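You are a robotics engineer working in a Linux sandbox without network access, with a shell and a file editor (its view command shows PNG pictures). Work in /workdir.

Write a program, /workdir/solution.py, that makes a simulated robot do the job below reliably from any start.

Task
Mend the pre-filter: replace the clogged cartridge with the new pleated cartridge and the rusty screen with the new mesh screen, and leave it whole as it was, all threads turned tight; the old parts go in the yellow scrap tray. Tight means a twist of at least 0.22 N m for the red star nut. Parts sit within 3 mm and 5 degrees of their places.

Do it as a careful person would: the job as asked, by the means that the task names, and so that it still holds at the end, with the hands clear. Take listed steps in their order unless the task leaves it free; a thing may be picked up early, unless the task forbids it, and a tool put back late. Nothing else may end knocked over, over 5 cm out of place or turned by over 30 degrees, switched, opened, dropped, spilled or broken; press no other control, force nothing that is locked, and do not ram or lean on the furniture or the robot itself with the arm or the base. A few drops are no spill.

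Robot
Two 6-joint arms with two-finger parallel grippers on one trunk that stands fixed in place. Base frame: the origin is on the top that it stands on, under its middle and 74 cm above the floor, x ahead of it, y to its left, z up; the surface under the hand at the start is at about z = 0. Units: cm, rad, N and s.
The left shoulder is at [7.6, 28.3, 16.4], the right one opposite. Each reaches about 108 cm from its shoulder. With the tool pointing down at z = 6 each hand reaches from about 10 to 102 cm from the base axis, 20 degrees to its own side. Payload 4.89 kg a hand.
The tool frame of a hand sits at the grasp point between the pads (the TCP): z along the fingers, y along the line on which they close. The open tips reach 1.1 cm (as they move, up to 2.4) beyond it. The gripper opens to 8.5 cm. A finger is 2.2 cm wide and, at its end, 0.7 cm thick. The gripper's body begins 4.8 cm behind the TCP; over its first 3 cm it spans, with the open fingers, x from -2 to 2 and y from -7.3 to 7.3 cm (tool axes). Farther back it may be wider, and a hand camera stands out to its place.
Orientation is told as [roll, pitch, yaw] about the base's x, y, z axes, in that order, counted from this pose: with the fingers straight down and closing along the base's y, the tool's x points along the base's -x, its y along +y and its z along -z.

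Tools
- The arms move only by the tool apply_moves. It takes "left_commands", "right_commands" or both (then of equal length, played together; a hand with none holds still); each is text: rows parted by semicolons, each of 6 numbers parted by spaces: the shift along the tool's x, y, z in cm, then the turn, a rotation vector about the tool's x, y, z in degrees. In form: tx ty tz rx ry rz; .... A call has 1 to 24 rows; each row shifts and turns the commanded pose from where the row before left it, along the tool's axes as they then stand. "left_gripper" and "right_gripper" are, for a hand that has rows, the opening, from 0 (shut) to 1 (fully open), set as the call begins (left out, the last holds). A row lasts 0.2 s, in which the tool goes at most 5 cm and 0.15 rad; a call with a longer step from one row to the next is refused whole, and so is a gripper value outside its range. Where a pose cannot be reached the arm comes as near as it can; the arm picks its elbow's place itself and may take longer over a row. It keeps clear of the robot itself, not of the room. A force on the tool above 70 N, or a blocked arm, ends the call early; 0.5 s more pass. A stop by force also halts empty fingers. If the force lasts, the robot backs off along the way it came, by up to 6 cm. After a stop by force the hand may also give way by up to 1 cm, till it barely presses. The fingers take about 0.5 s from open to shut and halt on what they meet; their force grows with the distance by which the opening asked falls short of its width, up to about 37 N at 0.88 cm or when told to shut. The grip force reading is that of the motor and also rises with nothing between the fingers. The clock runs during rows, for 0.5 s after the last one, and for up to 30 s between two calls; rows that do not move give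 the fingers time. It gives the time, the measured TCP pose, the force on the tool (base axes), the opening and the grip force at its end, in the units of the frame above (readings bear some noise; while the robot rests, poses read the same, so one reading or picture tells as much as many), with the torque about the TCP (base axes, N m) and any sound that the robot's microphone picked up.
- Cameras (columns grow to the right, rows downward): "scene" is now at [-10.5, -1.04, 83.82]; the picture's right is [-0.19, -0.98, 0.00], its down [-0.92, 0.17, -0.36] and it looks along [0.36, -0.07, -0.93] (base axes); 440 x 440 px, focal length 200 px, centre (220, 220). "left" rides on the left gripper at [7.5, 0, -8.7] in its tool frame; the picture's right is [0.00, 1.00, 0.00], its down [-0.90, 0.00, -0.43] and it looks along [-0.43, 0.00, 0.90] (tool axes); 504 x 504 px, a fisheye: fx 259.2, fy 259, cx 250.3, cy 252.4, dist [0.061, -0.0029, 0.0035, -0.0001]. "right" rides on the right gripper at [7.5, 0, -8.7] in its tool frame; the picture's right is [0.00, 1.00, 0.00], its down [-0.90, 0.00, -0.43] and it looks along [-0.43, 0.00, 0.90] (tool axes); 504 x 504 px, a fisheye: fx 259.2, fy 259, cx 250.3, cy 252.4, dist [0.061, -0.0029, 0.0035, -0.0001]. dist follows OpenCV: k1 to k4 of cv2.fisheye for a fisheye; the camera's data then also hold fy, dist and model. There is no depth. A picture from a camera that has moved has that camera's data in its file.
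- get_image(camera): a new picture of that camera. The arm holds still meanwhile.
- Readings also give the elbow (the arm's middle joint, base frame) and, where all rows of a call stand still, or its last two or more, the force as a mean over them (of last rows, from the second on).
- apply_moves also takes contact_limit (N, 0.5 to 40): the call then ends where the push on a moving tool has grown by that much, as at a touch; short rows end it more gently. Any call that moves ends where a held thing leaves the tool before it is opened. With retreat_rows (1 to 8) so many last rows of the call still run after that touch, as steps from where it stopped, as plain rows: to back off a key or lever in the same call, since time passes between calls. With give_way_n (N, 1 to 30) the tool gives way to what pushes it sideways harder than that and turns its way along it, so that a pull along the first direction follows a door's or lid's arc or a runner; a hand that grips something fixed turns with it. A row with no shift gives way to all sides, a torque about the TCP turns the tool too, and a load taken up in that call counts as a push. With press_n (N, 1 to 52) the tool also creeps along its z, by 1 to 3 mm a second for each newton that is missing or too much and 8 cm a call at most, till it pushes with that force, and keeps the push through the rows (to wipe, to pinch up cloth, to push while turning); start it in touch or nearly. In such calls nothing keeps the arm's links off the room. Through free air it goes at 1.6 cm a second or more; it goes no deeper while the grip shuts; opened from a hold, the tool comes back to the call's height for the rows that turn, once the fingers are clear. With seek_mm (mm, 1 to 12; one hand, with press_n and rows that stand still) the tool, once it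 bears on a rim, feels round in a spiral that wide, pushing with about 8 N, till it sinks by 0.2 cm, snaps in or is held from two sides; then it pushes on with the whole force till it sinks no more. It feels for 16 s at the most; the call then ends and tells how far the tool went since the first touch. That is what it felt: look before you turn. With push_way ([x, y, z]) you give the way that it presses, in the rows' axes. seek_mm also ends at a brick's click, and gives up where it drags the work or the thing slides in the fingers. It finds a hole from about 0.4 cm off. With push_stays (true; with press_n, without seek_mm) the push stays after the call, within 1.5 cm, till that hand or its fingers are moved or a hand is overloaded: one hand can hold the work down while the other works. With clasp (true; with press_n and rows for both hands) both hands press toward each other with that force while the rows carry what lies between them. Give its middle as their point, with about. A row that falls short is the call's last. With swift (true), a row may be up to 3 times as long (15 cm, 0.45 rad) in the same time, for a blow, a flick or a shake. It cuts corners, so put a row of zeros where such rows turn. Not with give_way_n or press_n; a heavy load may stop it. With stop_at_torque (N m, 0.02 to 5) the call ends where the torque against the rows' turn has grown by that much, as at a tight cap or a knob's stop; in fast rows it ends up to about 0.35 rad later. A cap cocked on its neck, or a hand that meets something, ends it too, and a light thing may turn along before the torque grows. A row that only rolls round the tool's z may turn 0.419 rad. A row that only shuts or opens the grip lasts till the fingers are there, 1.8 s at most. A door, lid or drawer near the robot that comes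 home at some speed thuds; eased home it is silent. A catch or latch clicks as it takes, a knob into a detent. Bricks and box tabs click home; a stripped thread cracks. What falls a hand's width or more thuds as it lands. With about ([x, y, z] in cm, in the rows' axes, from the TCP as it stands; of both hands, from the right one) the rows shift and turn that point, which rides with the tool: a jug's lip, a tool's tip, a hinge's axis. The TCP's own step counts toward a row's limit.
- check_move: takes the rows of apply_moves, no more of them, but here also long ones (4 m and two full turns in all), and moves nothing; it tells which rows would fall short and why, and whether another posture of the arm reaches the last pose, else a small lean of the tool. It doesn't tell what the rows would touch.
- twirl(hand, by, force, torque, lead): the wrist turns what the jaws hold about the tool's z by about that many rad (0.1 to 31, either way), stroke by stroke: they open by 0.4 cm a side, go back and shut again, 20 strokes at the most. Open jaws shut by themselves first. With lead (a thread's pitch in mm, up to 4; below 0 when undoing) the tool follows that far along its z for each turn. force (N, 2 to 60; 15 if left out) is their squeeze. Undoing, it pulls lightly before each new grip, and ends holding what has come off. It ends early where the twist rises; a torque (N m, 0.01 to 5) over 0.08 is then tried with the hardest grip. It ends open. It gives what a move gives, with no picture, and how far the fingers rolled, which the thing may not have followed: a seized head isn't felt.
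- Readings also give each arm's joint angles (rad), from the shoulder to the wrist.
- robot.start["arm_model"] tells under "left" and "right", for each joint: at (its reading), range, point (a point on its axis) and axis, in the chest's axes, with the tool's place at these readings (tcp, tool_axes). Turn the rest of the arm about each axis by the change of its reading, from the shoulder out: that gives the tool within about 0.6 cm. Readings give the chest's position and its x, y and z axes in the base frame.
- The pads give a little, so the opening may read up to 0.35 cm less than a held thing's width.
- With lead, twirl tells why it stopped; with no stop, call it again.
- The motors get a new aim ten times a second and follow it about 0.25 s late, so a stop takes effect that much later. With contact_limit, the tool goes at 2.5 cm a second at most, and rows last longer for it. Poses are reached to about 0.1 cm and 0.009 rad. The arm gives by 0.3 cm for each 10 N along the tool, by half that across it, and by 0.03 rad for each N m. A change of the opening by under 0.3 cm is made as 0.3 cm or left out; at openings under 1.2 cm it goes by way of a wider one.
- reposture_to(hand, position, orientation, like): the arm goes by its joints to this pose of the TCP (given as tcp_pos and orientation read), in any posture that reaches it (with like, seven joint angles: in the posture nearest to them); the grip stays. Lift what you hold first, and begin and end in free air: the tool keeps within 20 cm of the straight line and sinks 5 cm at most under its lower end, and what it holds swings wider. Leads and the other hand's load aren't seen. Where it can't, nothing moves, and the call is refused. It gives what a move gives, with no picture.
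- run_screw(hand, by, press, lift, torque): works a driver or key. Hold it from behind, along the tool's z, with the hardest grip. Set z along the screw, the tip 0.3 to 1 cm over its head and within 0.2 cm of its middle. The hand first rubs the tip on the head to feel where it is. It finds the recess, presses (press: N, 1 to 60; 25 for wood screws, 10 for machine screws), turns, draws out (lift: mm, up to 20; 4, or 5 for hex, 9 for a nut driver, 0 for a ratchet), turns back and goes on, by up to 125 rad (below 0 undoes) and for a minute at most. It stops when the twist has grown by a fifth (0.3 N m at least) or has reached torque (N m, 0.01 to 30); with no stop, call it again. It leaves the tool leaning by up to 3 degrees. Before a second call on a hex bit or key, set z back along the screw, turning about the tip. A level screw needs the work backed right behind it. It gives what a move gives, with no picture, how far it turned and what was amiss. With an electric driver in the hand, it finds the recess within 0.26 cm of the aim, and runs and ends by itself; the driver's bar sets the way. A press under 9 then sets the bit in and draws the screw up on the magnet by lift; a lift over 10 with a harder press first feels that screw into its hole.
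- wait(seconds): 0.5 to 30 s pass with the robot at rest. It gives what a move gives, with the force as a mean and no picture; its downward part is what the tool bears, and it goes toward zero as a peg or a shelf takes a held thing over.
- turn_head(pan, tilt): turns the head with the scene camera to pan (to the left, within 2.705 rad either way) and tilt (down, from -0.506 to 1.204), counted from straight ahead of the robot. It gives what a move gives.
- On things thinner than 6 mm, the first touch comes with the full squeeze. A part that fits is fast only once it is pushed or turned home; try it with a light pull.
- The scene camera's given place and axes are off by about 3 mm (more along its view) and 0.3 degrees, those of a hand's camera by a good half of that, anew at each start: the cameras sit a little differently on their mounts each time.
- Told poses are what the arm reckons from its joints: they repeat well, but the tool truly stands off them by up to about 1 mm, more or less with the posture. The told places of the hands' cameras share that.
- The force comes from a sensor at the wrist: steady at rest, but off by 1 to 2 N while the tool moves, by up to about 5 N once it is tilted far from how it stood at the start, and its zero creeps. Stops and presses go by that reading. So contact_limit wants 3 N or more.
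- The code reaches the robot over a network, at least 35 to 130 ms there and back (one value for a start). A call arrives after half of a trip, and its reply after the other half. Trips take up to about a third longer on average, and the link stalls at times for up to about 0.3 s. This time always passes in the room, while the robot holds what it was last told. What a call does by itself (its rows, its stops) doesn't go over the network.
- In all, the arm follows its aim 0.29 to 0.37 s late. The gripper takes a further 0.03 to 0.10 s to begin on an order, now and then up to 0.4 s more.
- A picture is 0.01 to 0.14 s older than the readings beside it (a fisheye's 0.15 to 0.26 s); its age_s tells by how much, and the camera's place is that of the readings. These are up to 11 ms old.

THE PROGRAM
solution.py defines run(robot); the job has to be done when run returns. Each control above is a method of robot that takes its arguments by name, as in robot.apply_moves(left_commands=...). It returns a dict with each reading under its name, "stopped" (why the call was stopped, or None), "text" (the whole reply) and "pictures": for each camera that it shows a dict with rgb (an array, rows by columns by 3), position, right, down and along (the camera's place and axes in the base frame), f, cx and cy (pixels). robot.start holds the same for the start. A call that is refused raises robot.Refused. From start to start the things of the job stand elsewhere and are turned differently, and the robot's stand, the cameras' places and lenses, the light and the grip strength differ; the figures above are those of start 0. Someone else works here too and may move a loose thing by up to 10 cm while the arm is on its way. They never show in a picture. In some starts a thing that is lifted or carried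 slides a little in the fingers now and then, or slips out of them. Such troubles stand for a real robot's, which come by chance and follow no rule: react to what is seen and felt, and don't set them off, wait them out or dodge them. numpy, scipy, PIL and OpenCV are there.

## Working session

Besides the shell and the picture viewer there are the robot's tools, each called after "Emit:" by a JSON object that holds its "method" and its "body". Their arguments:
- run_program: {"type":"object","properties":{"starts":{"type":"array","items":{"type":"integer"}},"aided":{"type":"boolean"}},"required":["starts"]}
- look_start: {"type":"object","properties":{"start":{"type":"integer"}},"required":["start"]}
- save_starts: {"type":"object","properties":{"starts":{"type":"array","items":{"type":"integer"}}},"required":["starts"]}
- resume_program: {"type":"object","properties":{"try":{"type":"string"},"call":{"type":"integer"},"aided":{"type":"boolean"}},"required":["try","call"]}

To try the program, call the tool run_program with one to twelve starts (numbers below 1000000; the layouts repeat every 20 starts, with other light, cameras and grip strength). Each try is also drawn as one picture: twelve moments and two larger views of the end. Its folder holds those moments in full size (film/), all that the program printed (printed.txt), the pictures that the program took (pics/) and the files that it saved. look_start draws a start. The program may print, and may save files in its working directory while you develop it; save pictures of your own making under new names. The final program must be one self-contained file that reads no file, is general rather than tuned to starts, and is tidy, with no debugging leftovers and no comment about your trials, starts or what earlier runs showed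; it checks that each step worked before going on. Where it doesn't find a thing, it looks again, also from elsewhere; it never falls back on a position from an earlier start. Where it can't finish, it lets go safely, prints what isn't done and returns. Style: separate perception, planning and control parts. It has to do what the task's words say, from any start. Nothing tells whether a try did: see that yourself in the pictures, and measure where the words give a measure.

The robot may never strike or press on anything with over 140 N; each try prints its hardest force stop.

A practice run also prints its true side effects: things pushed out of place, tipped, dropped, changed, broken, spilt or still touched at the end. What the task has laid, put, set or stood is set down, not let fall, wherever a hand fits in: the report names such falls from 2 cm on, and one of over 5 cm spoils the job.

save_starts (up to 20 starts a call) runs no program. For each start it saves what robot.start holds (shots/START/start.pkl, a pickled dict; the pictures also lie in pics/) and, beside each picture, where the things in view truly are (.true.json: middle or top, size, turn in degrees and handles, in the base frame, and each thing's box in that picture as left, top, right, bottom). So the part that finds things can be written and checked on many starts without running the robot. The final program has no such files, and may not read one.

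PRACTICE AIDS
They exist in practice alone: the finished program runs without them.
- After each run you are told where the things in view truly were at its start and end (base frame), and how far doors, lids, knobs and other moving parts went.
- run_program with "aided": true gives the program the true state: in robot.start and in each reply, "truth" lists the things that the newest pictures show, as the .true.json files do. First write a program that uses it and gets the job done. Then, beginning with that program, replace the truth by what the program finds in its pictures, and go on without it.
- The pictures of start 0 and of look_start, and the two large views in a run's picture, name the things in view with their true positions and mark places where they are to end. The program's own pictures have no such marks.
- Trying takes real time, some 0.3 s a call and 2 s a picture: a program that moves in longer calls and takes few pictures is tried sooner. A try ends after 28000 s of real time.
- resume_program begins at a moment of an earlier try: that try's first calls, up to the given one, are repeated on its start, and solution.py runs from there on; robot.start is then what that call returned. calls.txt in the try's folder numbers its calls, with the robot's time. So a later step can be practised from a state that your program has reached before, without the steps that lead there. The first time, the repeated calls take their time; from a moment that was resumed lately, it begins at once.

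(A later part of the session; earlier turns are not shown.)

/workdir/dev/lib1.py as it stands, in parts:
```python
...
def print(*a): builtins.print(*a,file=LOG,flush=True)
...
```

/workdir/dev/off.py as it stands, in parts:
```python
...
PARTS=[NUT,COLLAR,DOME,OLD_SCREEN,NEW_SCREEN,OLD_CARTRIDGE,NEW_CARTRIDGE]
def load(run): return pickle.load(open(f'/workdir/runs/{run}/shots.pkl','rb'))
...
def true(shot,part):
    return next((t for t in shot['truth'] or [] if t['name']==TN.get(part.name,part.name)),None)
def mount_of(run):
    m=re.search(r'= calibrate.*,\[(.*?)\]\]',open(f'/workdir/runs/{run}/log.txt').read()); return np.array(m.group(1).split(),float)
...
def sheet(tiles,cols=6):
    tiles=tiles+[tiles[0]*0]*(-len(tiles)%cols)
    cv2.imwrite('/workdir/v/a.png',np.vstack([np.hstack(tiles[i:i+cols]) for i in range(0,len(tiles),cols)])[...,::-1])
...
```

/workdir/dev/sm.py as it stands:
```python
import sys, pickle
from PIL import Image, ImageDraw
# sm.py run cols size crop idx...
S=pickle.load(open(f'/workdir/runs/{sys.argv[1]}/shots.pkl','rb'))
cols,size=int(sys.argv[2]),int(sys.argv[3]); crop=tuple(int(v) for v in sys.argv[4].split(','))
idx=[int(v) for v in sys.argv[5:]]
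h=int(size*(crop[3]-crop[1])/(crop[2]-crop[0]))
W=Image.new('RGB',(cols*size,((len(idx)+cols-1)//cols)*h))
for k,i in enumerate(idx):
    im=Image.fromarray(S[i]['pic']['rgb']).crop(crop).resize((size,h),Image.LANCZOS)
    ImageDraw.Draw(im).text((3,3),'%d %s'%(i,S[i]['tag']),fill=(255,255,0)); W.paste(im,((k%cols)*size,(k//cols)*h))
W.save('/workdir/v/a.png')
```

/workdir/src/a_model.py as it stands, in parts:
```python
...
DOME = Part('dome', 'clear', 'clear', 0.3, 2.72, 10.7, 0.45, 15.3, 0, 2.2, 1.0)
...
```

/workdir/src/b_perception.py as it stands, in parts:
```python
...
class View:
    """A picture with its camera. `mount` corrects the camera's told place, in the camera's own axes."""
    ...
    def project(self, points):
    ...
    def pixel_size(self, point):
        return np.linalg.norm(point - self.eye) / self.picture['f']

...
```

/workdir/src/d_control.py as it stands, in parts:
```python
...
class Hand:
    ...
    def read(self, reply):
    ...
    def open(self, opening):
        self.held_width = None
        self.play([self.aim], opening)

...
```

View /workdir/runs/013_start74/film.png

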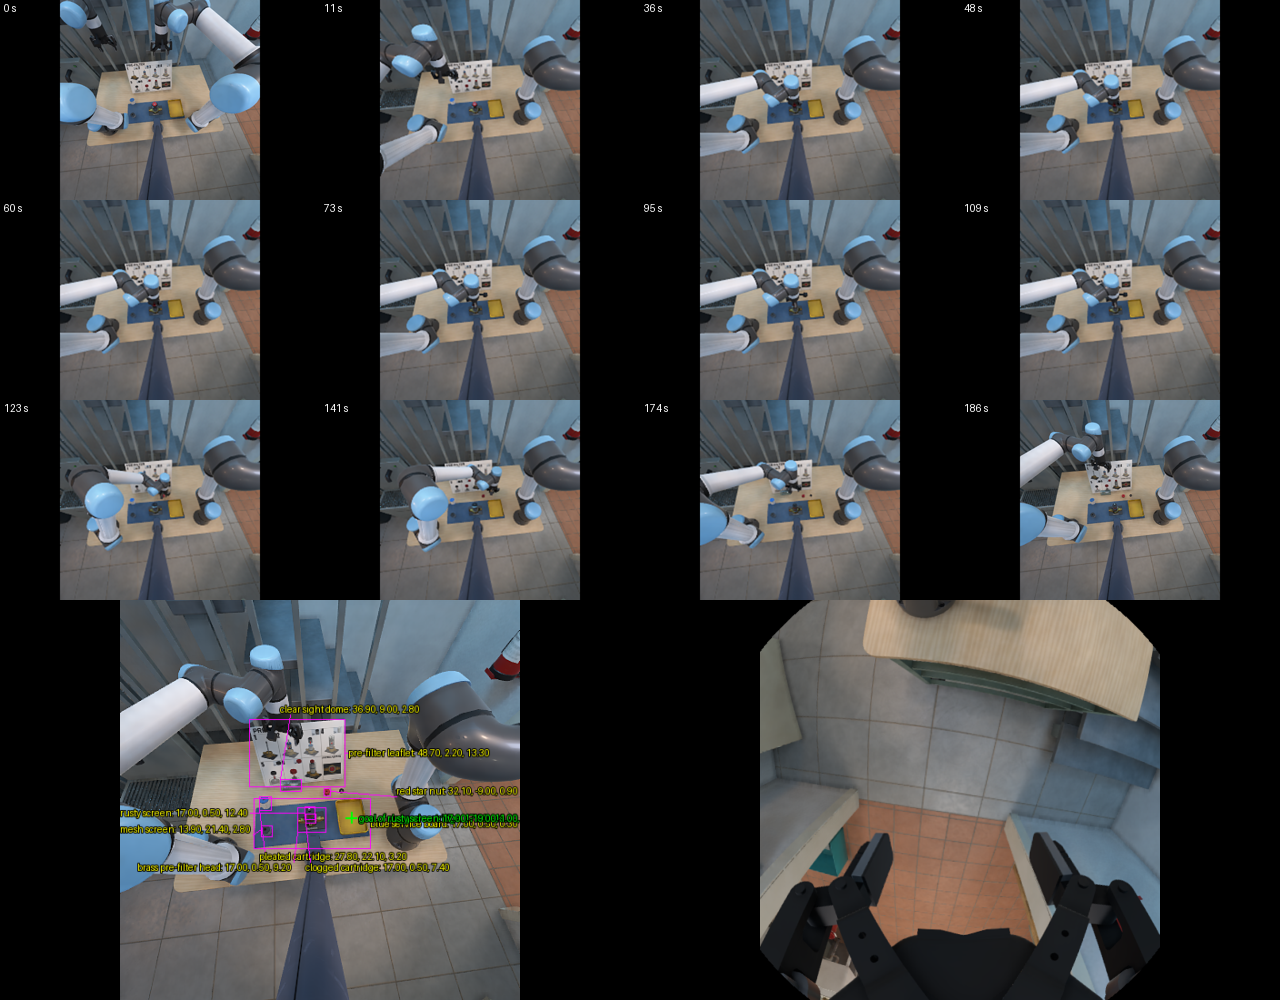

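View /workdir/runs/013_start79/film.png

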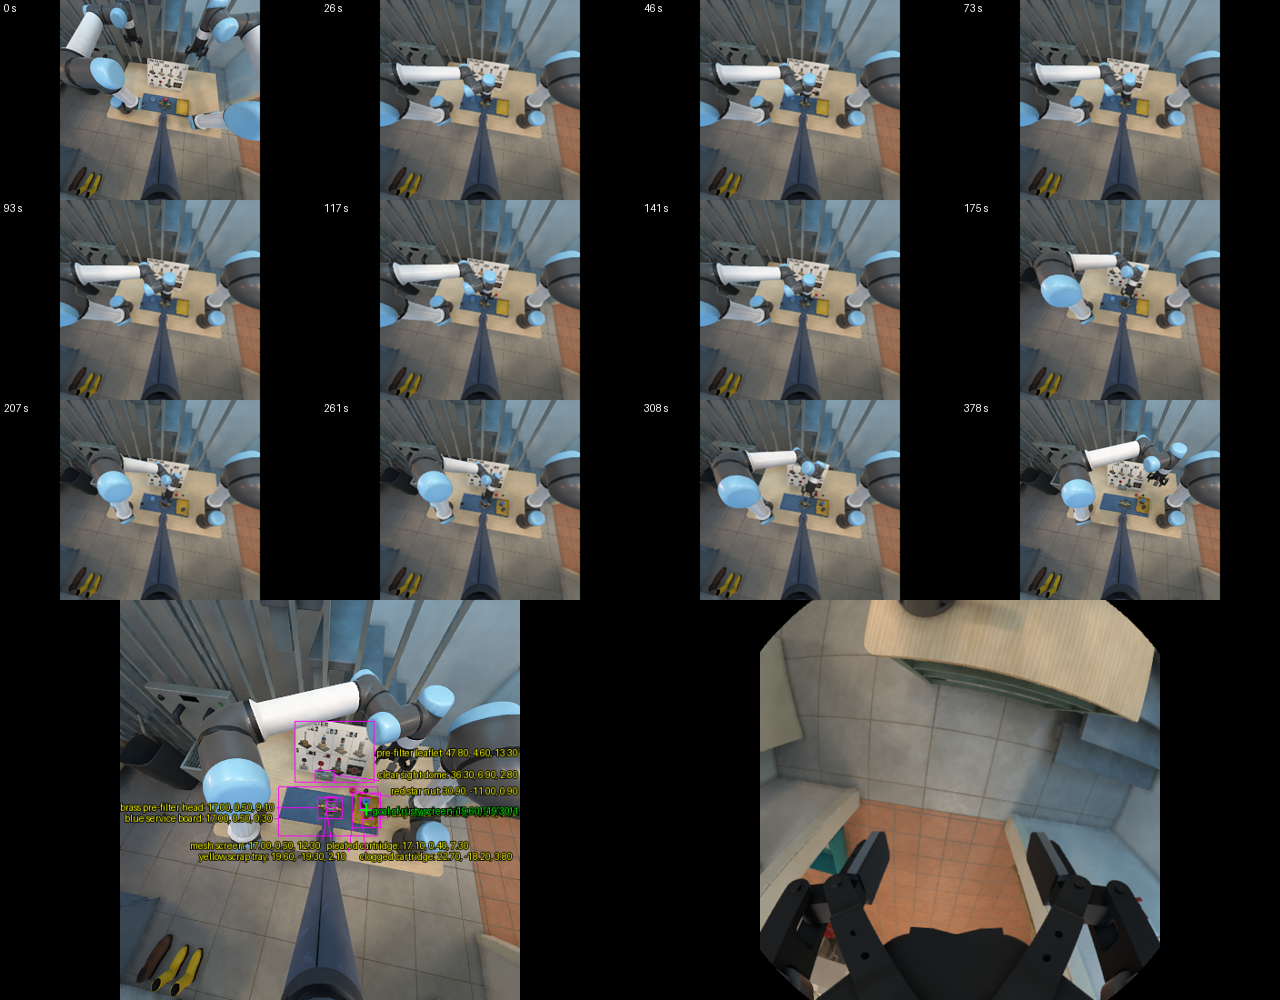

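```bash
cd /workdir; ls runs/013_start79/pics | grep png | tr '\n' ' '; echo; sed -n '70,236p' runs/013_start79/calls.txt | awk '{printf "%s:%s:%s ", $1,$2,substr($4,1,1)}'; echo; cat > dev/pm.py <<'E'
import sys,glob,os
from PIL import Image, ImageDraw
# pm.py run cols size from to  : montage of the program's own pictures
fs=[f for f in sorted(glob.glob(f'/workdir/runs/{sys.argv[1]}/pics/*_left.png')) if int(sys.argv[4])<=int(os.path.basename(f)[:3])<=int(sys.argv[5])]
cols,size=int(sys.argv[2]),int(sys.argv[3])
W=Image.new('RGB',(cols*size,((len(fs)+cols-1)//cols)*size))
for k,f in enumerate(fs):
    im=Image.open(f).convert('RGB').resize((size,size),Image.LANCZOS); ImageDraw.Draw(im).text((3,3),os.path.basename(f),fill=(255,255,0)); W.paste(im,((k%cols)*size,(k//cols)*size))
W.save('/workdir/v/a.png')
E
python dev/pm.py 013_start79 5 300 60 999
```

```text
000_left.png 000_right.png 000_scene.png 004_left.png 008_left.png 010_left.png 014_left.png 065_left.png 083_left.png 105_left.png 128_left.png 147_left.png 154_left.png 157_left.png 161_left.png 165_left.png 186_left.png 188_left.png 192_left.png 196_left.png 215_left.png 217_left.png 222_left.png 230_left.png 246_left.png 251_left.png 253_left.png 262_left.png 265_left.png 268_left.png 
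70:139.6:a 71:141.1:a 72:142.4:a 73:143.7:a 74:145.1:a 75:147.8:a 76:149.5:a 77:155.0:a 78:157.1:a 79:157.4:c 80:157.5:c 81:161.8:a 82:161.9:g 83:165.8:a 84:166.9:a 85:168.7:a 86:168.9:c 87:169.0:c 88:172.1:a 89:173.6:a 90:174.9:a 91:177.4:a 92:179.2:a 93:183.8:a 94:184.2:c 95:184.3:c 96:184.4:c 97:184.5:c 98:184.5:c 99:184.6:c 100:184.7:c 101:188.6:a 102:188.7:g 103:192.5:a 104:193.6:a 105:195.3:a 106:195.7:c 107:195.8:c 108:198.9:a 109:200.8:a 110:202.1:a 111:204.6:a 112:206.5:a 113:212.0:a 114:214.1:a 115:214.5:c 116:214.6:c 117:218.3:a 118:218.4:g 119:222.2:a 120:223.3:a 121:225.1:a 122:225.5:c 123:225.6:c 124:229.7:a 125:229.7:g 126:231.4:a 127:231.5:g 128:232.9:a 129:235.6:a 130:237.4:a 131:237.4:g 132:239.0:a 133:239.4:c 134:243.3:a 135:243.4:g 136:245.2:a 137:246.5:a 138:247.8:a 139:249.1:a 140:250.4:a 141:251.8:a 142:257.3:a 143:260.9:a 144:262.0:a 145:263.7:a 146:265.2:a 147:266.5:a 148:269.8:a 149:271.1:a 150:271.4:c 151:271.5:c 152:275.1:a 153:275.1:g 154:276.8:a 155:276.8:g 156:278.3:a 157:280.9:a 158:282.6:a 159:282.7:g 160:284.4:a 161:284.7:c 162:289.4:a 163:289.5:g 164:291.3:a 165:292.6:a 166:293.9:a 167:295.3:a 168:296.6:a 169:297.9:a 170:303.5:a 171:304.6:a 172:306.3:a 173:307.8:a 174:308.9:a 175:312.2:a 176:313.5:a 177:313.9:c 178:314.0:c 179:317.1:a 180:317.2:g 181:318.8:a 182:318.9:g 183:320.3:a 184:323.2:a 185:325.0:a 186:325.0:g 187:326.6:a 188:326.9:c 189:329.0:a 190:330.3:a 191:334.0:w 192:334.0:c 193:337.1:a 194:337.2:g 195:338.8:c 196:338.9:c 197:339.0:c 198:339.1:c 199:339.2:c 200:339.3:c 201:339.4:c 202:339.5:c 203:339.6:c 204:339.7:c 205:339.8:c 206:339.8:c 207:339.9:c 208:343.1:a 209:343.1:g 210:344.2:c 211:344.4:c 212:349.9:a 213:351.0:a 214:351.0:g 215:352.7:a 216:352.8:g 217:354.2:a 218:357.3:a 219:358.6:a 220:360.1:a 221:360.4:c 222:360.5:c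 223:363.4:a 224:363.5:g 225:363.8:c 226:368.3:a 227:368.4:g 228:370.7:c 229:373.8:a 230:373.9:g 231:375.0:c 232:375.2:c 233:375.3:c 234:375.5:c 235:376.4:a 236:378.3:a 
```

View /workdir/v/a.png

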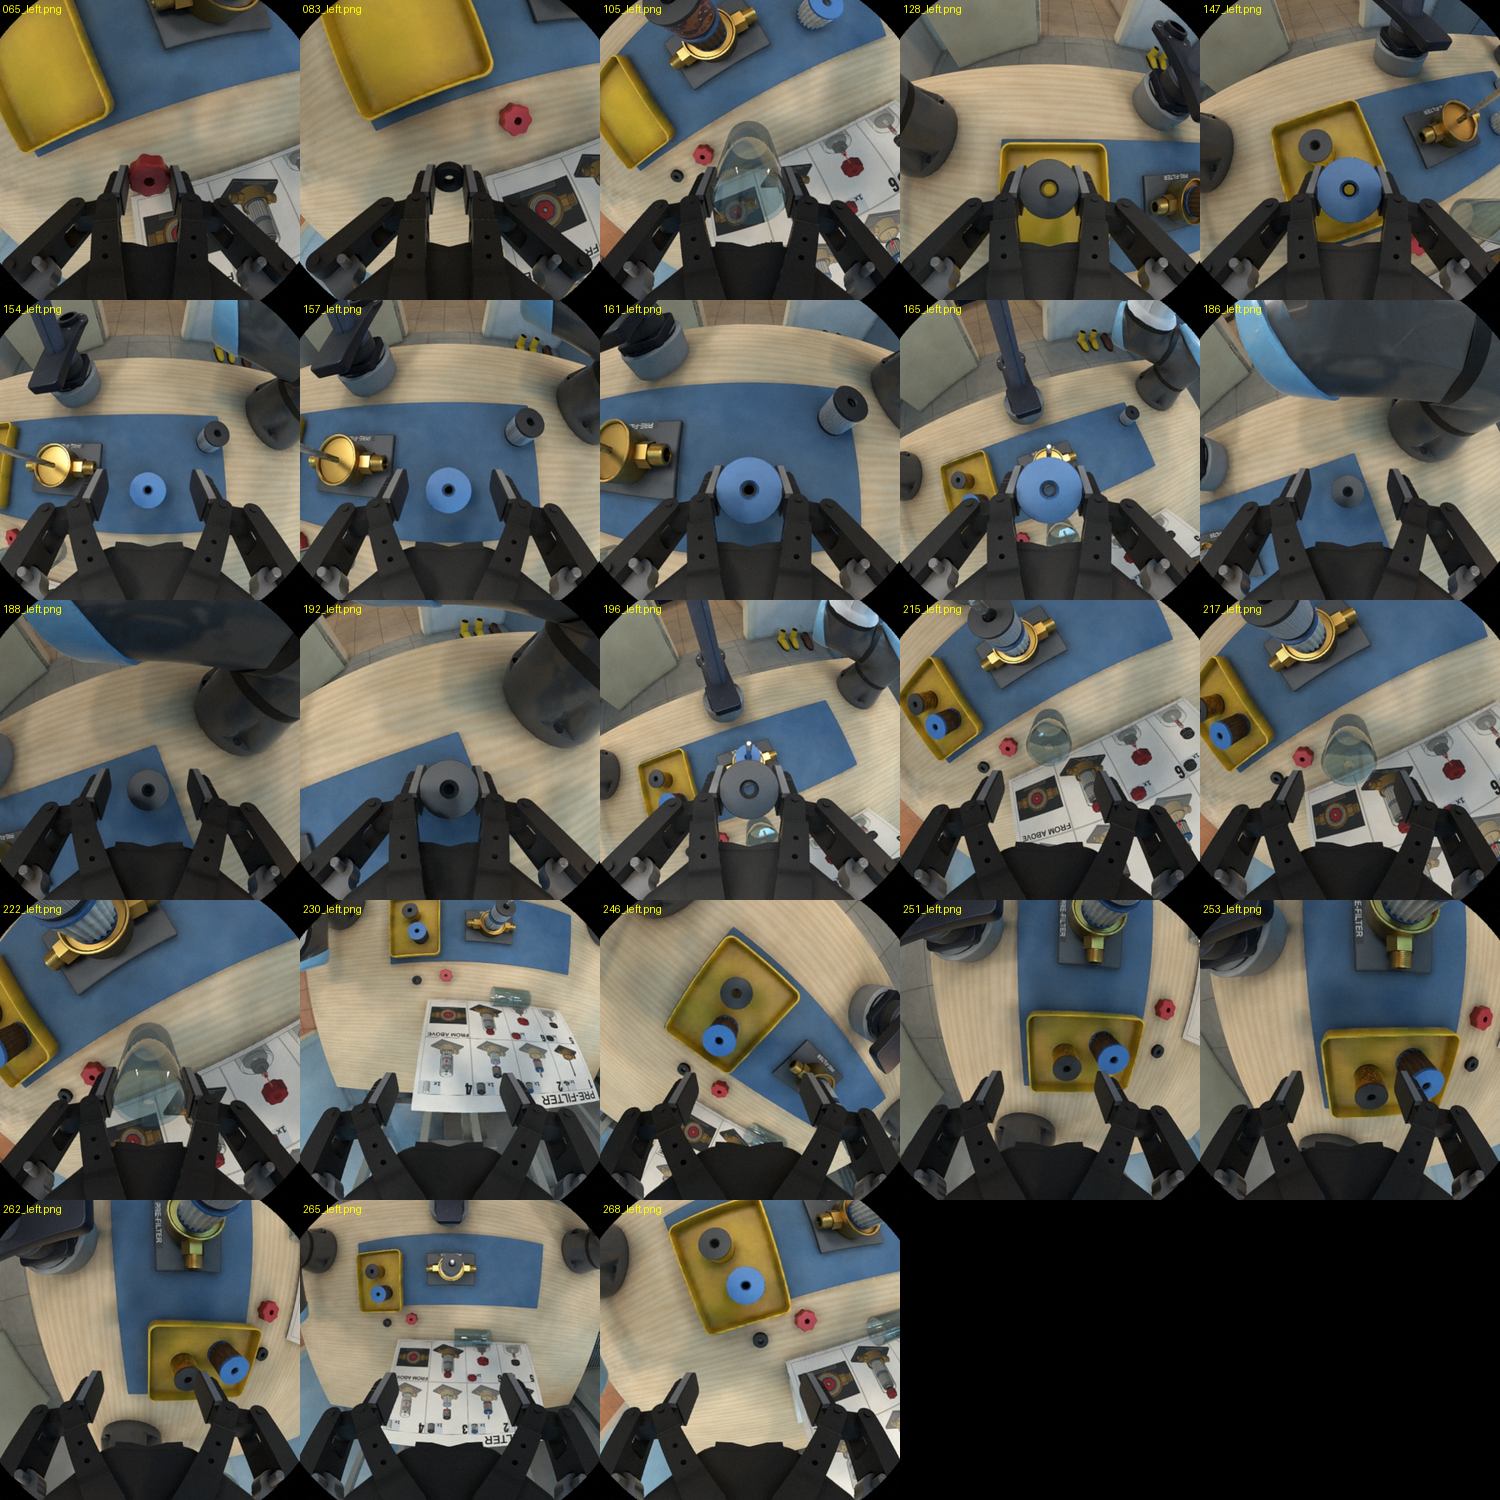

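```bash
cd /workdir; cat > dev/r1.py <<'E'
exec(open('/workdir/dev/off.py').read())
S=load('012_start47'); print(len(S)); print(S[-1]['truth'][:4])
for run in sorted(glob.glob('runs/012_*')):
    run=run.split('/')[1]; S=load(run); seen={}
    for i,s in enumerate(S):
        for p in PARTS:
            t=true(s,p)
            if t and 'search' in s['tag'] and p.name[:4] in s['tag'].split('search')[1][:6]:
                seen.setdefault((p.name[:4],tuple(np.round(t['centre'])),round(t['tilt']/10)*10),[]).append(i)
    print(run)
    for k,v in seen.items(): print('  ',k[0],[int(x) for x in k[1]],k[2],v)
E
python dev/r1.py
```

```text
99
[]
012_start47
   star [22, 19, 2] 180 [12, 13]
   mesh [34, 14, 2] 90 [22, 23]
012_start48
   plea [4, -6, 3] 180 [25, 26]
   dome [32, 4, 3] 90 [37, 38, 40, 41]
   coll [20, -11, 1] 0 [45, 46, 47]
   mesh [-2, 9, 2] 90 [50, 51]
   rust [24, 4, 3] 180 [55, 56]
012_start49
   plea [25, 14, 3] 90 [12, 13]
   star [27, -17, 1] 20 [25, 26]
   mesh [31, -6, 2] 90 [38, 39]
   coll [33, 11, 1] 90 [43, 44]
012_start50
   star [25, 4, 2] 180 [12, 13]
   plea [19, -14, 6] 160 [25, 26, 29, 30, 32, 33, 35, 36, 38, 39, 41, 42, 44, 45, 47, 48, 50, 51]
   coll [21, 14, 1] 0 [55, 58, 59, 60, 61]
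   mesh [26, 3, 3] 90 [65, 66, 67, 69, 70, 72, 73, 75, 76, 78, 79, 81]
   dome [31, 7, 3] 90 [85, 86, 87]
   clog [-36, 16, -71] 180 [92, 93]
012_start51
   coll [29, 17, 0] 180 [12, 13]
   plea [12, 20, 3] 90 [25, 26]
   mesh [25, 12, 4] 40 [30, 31, 33, 34, 35, 37, 38, 40, 41, 43, 44, 46, 47, 48, 49, 51, 52, 54, 55, 56, 57, 59, 60, 61, 62, 63]
   dome [32, -1, 3] 90 [67, 68, 70, 71, 75, 76]
   star [32, 13, 1] 0 [79, 80]
   clog [34, 20, 2] 90 [90, 91]
   clog [34, 10, 2] 90 [96, 97, 100, 101, 104, 105, 108, 109, 112, 113, 116, 117, 120, 121, 124, 125]
012_start52
   star [20, 10, 2] 180 [12, 13]
   dome [30, 5, 3] 90 [22, 23]
   plea [26, -2, 3] 90 [27, 28, 31, 32]
   mesh [33, 17, 2] 180 [47, 48]
   coll [34, -30, 0] 0 [55, 56]
   coll [26, -11, 2] 90 [59, 60, 61, 62, 63, 64, 66, 67]
   clog [30, 2, 3] 0 [71, 72]
```

```bash
cd /workdir; cat > dev/r2.py <<'E'
exec(open('/workdir/dev/off.py').read())
S=load('012_start48'); print(S[37]['truth'])
E
python dev/r2.py | cut -c1-1500; grep -n "find_strays\|@@\|find_part" runs/012_start48/log.txt | cut -c1-260 | sed -n 1,60p; python dev/sm.py 012_start48 4 378 0,0,504,504 25 26 37 38 45 46 50 55
```

```text
[{'name': 'pleated cartridge', 'centre': [21.0, 13.9, 3.4], 'size': [4.4, 4.4, 5.5], 'yaw': -165.0, 'tilt': 180, 'foot_top_z': [0.6, 6.1]}, {'name': 'mesh screen', 'centre': [28.0, 20.2, 2.7], 'size': [4.0, 4.0, 4.5], 'yaw': -44.0, 'tilt': 15, 'foot_top_z': [-0.3, 5.6]}, {'name': 'clear sight dome', 'centre': [32.4, 3.9, 2.8], 'size': [5.6, 5.6, 10.7], 'yaw': 97.0, 'tilt': 90, 'foot_top_z': [0.0, 5.6]}, {'name': 'black sealing collar', 'centre': [31.0, -16.0, 0.5], 'size': [2.6, 2.6, 1.0], 'yaw': -89.0, 'tilt': 0, 'foot_top_z': [0.0, 1.0]}, {'name': 'red star nut', 'centre': [31.1, -9.0, 0.9], 'size': [3.6, 3.6, 1.8], 'yaw':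 -172.0, 'tilt': 180, 'foot_top_z': [0.0, 1.8]}, {'name': 'clogged cartridge', 'centre': [20.4, -18.2, 3.7], 'size': [4.4, 4.4, 5.5], 'yaw': -91.0, 'tilt': 0, 'foot_top_z': [1.0, 6.5]}, {'name': 'rusty screen', 'centre': [14.4, -20.2, 3.2], 'size': [4.0, 4.0, 4.5], 'yaw': -71.0, 'tilt': 0, 'foot_top_z': [1.0, 5.5]}, {'name': 'scrap tray', 'top': [17.0, -19.0, 1.0], 'size': [12.4, 16.4], 'yaw': -90.0}, {'name': 'pre-filter leaflet', 'centre': [49.7, 3.3, 13.3], 'size': [42.0, 19.3, 26.5], 'yaw': -99.0, 'tilt': 0, 'foot_top_z': [0.0, 26.5]}, {'name': 'brass pre-filter head', 'centre': [17.0, 0.5, 9.2], 'size': [13.0, 9.0, 17.1], 'yaw': -90.0, 'tilt': 0, 'foot_top_z': [0.6, 17.7]}, {'name': 'blue service board', 'centre': [17.0, 0.5, 0.3], 'size': [54.0, 20.0, 0.6], 'yaw': -90.0, 'tilt': 0, 'foot_top_z': [0.0, 0.6]}, {'name': 'yellow scrap tray', 'centre': [1
9:  = find_part V0 pleated cartridge -> P([15.56 17.33  6.1 ] [0. 0. 1.]) TRUE [15.6, 17.7, 3.4] top6.2 tilt0
10:  = find_part V0 mesh screen -> P([28.49 19.82  4.48] [0. 0. 1.]) TRUE [28.0, 20.2, 2.7] top4.9 tilt15
190:@@ drop star nut
198:  = find_part V9 star nut -> P([31.11 -9.03  1.78] [0. 0. 1.]) TRUE [31.0, -9.0, 0.9] top1.8 tilt0
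201:  = find_part V10 star nut -> P([31.09 -9.02  1.78] [0. 0. 1.]) TRUE [31.0, -9.0, 0.9] top1.8 tilt0
219:  = find_strays V12 star nut -> [P([28.91  6.54  1.8 ] [0. 0. 1.]),P([28.57  6.33  1.65] [ 1.   -0.01  0.  ])] 
224:  = find_part V13 star nut -> P([28.92  6.59  1.82] [0. 0. 1.]) 
235:  = find_part V14 star nut -> P([28.84  6.72  1.8 ] [0. 0. 1.]) 
238:  = find_part V15 star nut -> P([28.85  6.71  1.8 ] [0. 0. 1.]) 
264:  = find_part V17 star nut -> P([31.1  -9.09  1.81] [0. 0. 1.]) TRUE [30.9, -9.0, 6.5] top5.6 tilt180
267:  = find_part V18 star nut -> P([31.05 -9.04  1.78] [0. 0. 1.]) TRUE [30.9, -9.0, 6.5] top5.6 tilt180
287:@@ drop pleated cartridge
295:  = find_part V22 pleated cartridge -> P([15.65 17.68  6.1 ] [0. 0. 1.]) TRUE [15.6, 17.7, 3.3] top6.0 tilt0
298:  = find_part V23 pleated cartridge -> P([15.68 17.67  6.08] [0. 0. 1.]) TRUE [15.6, 17.7, 3.3] top6.0 tilt0
316:  = find_strays V25 pleated cartridge -> [P([ 4.12 -6.44  5.48] [0. 0. 1.]),P([2.04 3.28 2.18] [0.17 0.99 0.  ])] TRUE [4.1, -6.3, 2.8] top0.0 tilt180
321:  = find_part V26 pleated cartridge -> P([ 4.17 -6.3   5.5 ] [0. 0. 1.]) TRUE [4.1, -6.3, 2.8] top0.0 tilt180
332:  = find_part V27 pleated cartridge -> P([ 4.19 -6.32  5.52] [0. 0. 1.]) TRUE [4.1, -6.3, 2.8] top0.0 tilt180
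335:  = find_part V28 pleated cartridge -> P([ 4.2  -6.28  5.52] [0. 0. 1.]) TRUE [4.1, -6.3, 2.8] top0.0 tilt180
346:  = find_part V29 pleated cartridge -> P([ 4.18 -6.26  5.52] [0. 0. 1.]) TRUE [4.1, -6.3, 2.8] top0.0 tilt180
349:  = find_part V30 pleated cartridge -> P([ 4.2  -6.29  5.52] [0. 0. 1.]) TRUE [4.1, -6.3, 2.8] top0.0 tilt180
369:@@ drop dome
377:  = find_part V34 dome -> P([31.99 -0.12 10.76] [0. 0. 1.]) TRUE [32.1, -0.1, 5.4] top10.8 tilt0
380:  = find_part V35 dome -> P([32.02 -0.11 10.82] [0. 0. 1.]) TRUE [32.1, -0.1, 5.4] top10.8 tilt0
398:  = find_strays V37 dome -> [P([37.15  6.27  2.62] [0.88 0.48 0.  ]),P([ 12.32 -11.85   3.7 ] [-0.09  1.    0.  ]),P([ 22.51 -13.15   3.8 ] [-0.15  0.99  0.  ])] TRUE [32.4, 3.9, 2.8] top2.8 tilt90
403:  = find_part V38 dome -> P([37.08  6.45  2.66] [0.87 0.48 0.  ]) TRUE [32.4, 3.9, 2.8] top2.8 tilt90
415:  = find_part V39 dome -> None TRUE [32.4, 3.9, 2.8] top2.8 tilt90
421:  = find_strays V40 dome -> [P([ 22.84 -12.64   3.77] [-0.02  1.    0.  ]),P([37.1   6.34  2.6 ] [0.88 0.47 0.  ]),P([ 18.51 -12.59   3.84] [-0.02  1.    0.  ])] TRUE [32.4, 3.9, 2.8] top2.8 tilt90
426:  = find_part V41 dome -> P([ 22.49 -13.39   4.02] [-0.02  1.    0.  ]) TRUE [32.4, 3.9, 2.8] top2.8 tilt90
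450:@@ drop collar
458:  = find_part V42 collar -> P([ 31.01 -15.99   1.06] [0. 0. 1.]) TRUE [31.0, -16.0, 0.5] top1.0 tilt0
461:  = find_part V43 collar -> P([ 30.95 -15.98   1.16] [0. 0. 1.]) TRUE [31.0, -16.0, 0.5] top1.0 tilt0
479:  = find_strays V45 collar -> [P([ 14.37 -22.16   2.25] [0.23 0.97 0.  ]),P([-0.62  3.76  1.19] [0.17 0.99 0.  ])] TRUE [19.6, -11.2, 1.1] top1.6 tilt0
508:  = find_part V46 collar -> None TRUE [19.6, -11.2, 1.1] top1.6 tilt0
515:  = find_part V47 collar -> P([3.42 3.11 1.27] [0.14 0.99 0.  ]) TRUE [19.6, -11.2, 1.1] top1.6 tilt0
553:@@ drop mesh screen
561:  = find_part V48 mesh screen -> P([28.54 20.15  4.44] [0. 0. 1.]) TRUE [28.0, 20.2, 2.7] top4.9 tilt15
564:  = find_part V49 mesh screen -> P([28.56 20.15  4.58] [0. 0. 1.]) TRUE [28.0, 20.2, 2.7] top4.9 tilt15
581:  = find_strays V50 mesh screen -> [P([0.55 8.87 1.94] [1.   0.08 0.  ]),P([14.58  6.84  3.08] [0.02 1.   0.  ]),P([-2.46 10.71  1.94] [0.03 1.   0.  ])] TRUE [-1.6, 8.9, 2.0] top2.0 tilt90
598:  = find_part V51 mesh screen -> P([1.22 8.98 1.64] [1.   0.03 0.  ]) TRUE [-1.6, 8.9, 2.0] top2.0 tilt90
636:@@ drop rusty screen
644:  = find_part V52 rusty screen -> P([ 14.5  -20.24   5.5 ] [0. 0. 1.]) TRUE [14.4, -20.2, 3.3] top5.5 tilt0
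647:  = find_part V53 rusty screen -> P([ 14.51 -20.23   5.52] [0. 0. 1.]) TRUE [14.4, -20.2, 3.3] top5.5 tilt0
665:  = find_strays V55 rusty screen -> [P([23.97  3.72  5.06] [0. 0. 1.]),P([ 25.6  -14.36   2.94] [0.91 0.41 0.  ])] TRUE [23.9, 4.0, 2.9] top0.6 tilt180
670:  = find_part V56 rusty screen -> P([23.96  3.86  5.1 ] [0. 0. 1.]) TRUE [23.9, 4.0, 2.9] top0.6 tilt180
681:  = find_part V57 rusty screen -> P([24.01  3.92  5.02] [0. 0. 1.]) TRUE [23.9, 4.0, 2.9] top0.6 tilt180
684:  = find_part V58 rusty screen -> P([24.02  3.89  5.08] [0. 0. 1.]) TRUE [23.9, 4.0, 2.9] top0.6 tilt180
709:  = find_part V60 rusty screen -> P([21.05 23.09  5.1 ] [0. 0. 1.]) TRUE [21.0, 23.1, 2.9] top0.6 tilt180
712:  = find_part V61 rusty screen -> P([21.06 23.1   5.14] [0. 0. 1.]) TRUE [21.0, 23.1, 2.9] top0.6 tilt180
```

View /workdir/v/a.png

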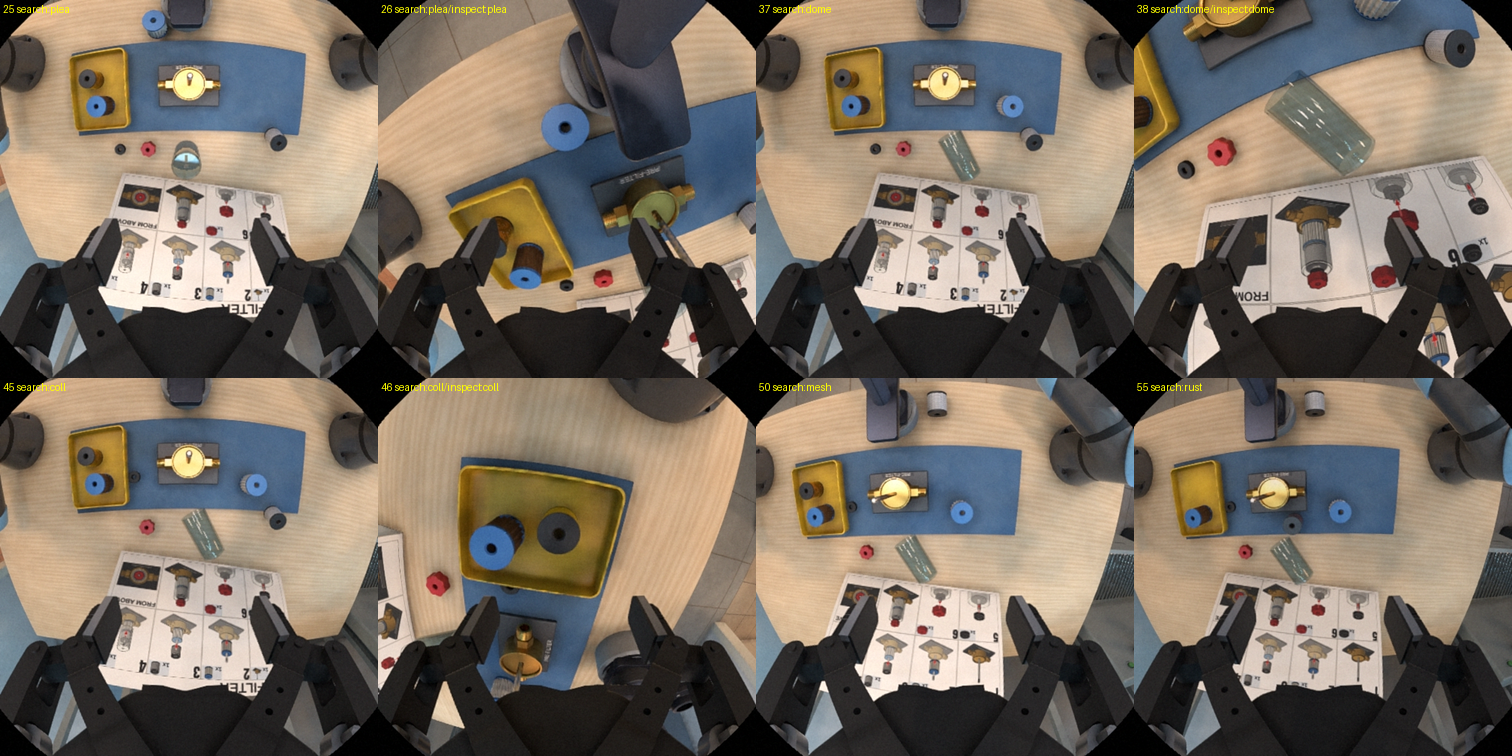

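```bash
cd /workdir; cat > dev/r3.py <<'E'
exec(open('/workdir/dev/off.py').read())
tiles=[]
for run,i in (('012_start48',38),('012_start48',39),('012_start50',86),('012_start50',87),('012_start51',68),('012_start51',69),('012_start52',23),('012_start52',24)):
    S=load(run); s=S[i]; v=View(s['pic'],mount_of(run)); t=true(s,DOME)
    if not t: continue
    c=v.project(np.array(t['centre'],float)); r=7.5/v.pixel_size(np.array(t['centre'],float)); size=380
    M=np.array([[size/2/r,0,size/2-c[0]*size/2/r],[0,size/2/r,size/2-c[1]*size/2/r]])
    out=cv2.warpAffine(s['pic']['rgb'],M,(size,size),flags=cv2.INTER_CUBIC); cv2.putText(out,'%s %d y%s'%(run[-2:],i,t['yaw']),(2,12),0,0.42,(255,255,0),1); tiles.append(out)
sheet(tiles,4)
E
python dev/r3.py
```

```text
(no output)
```

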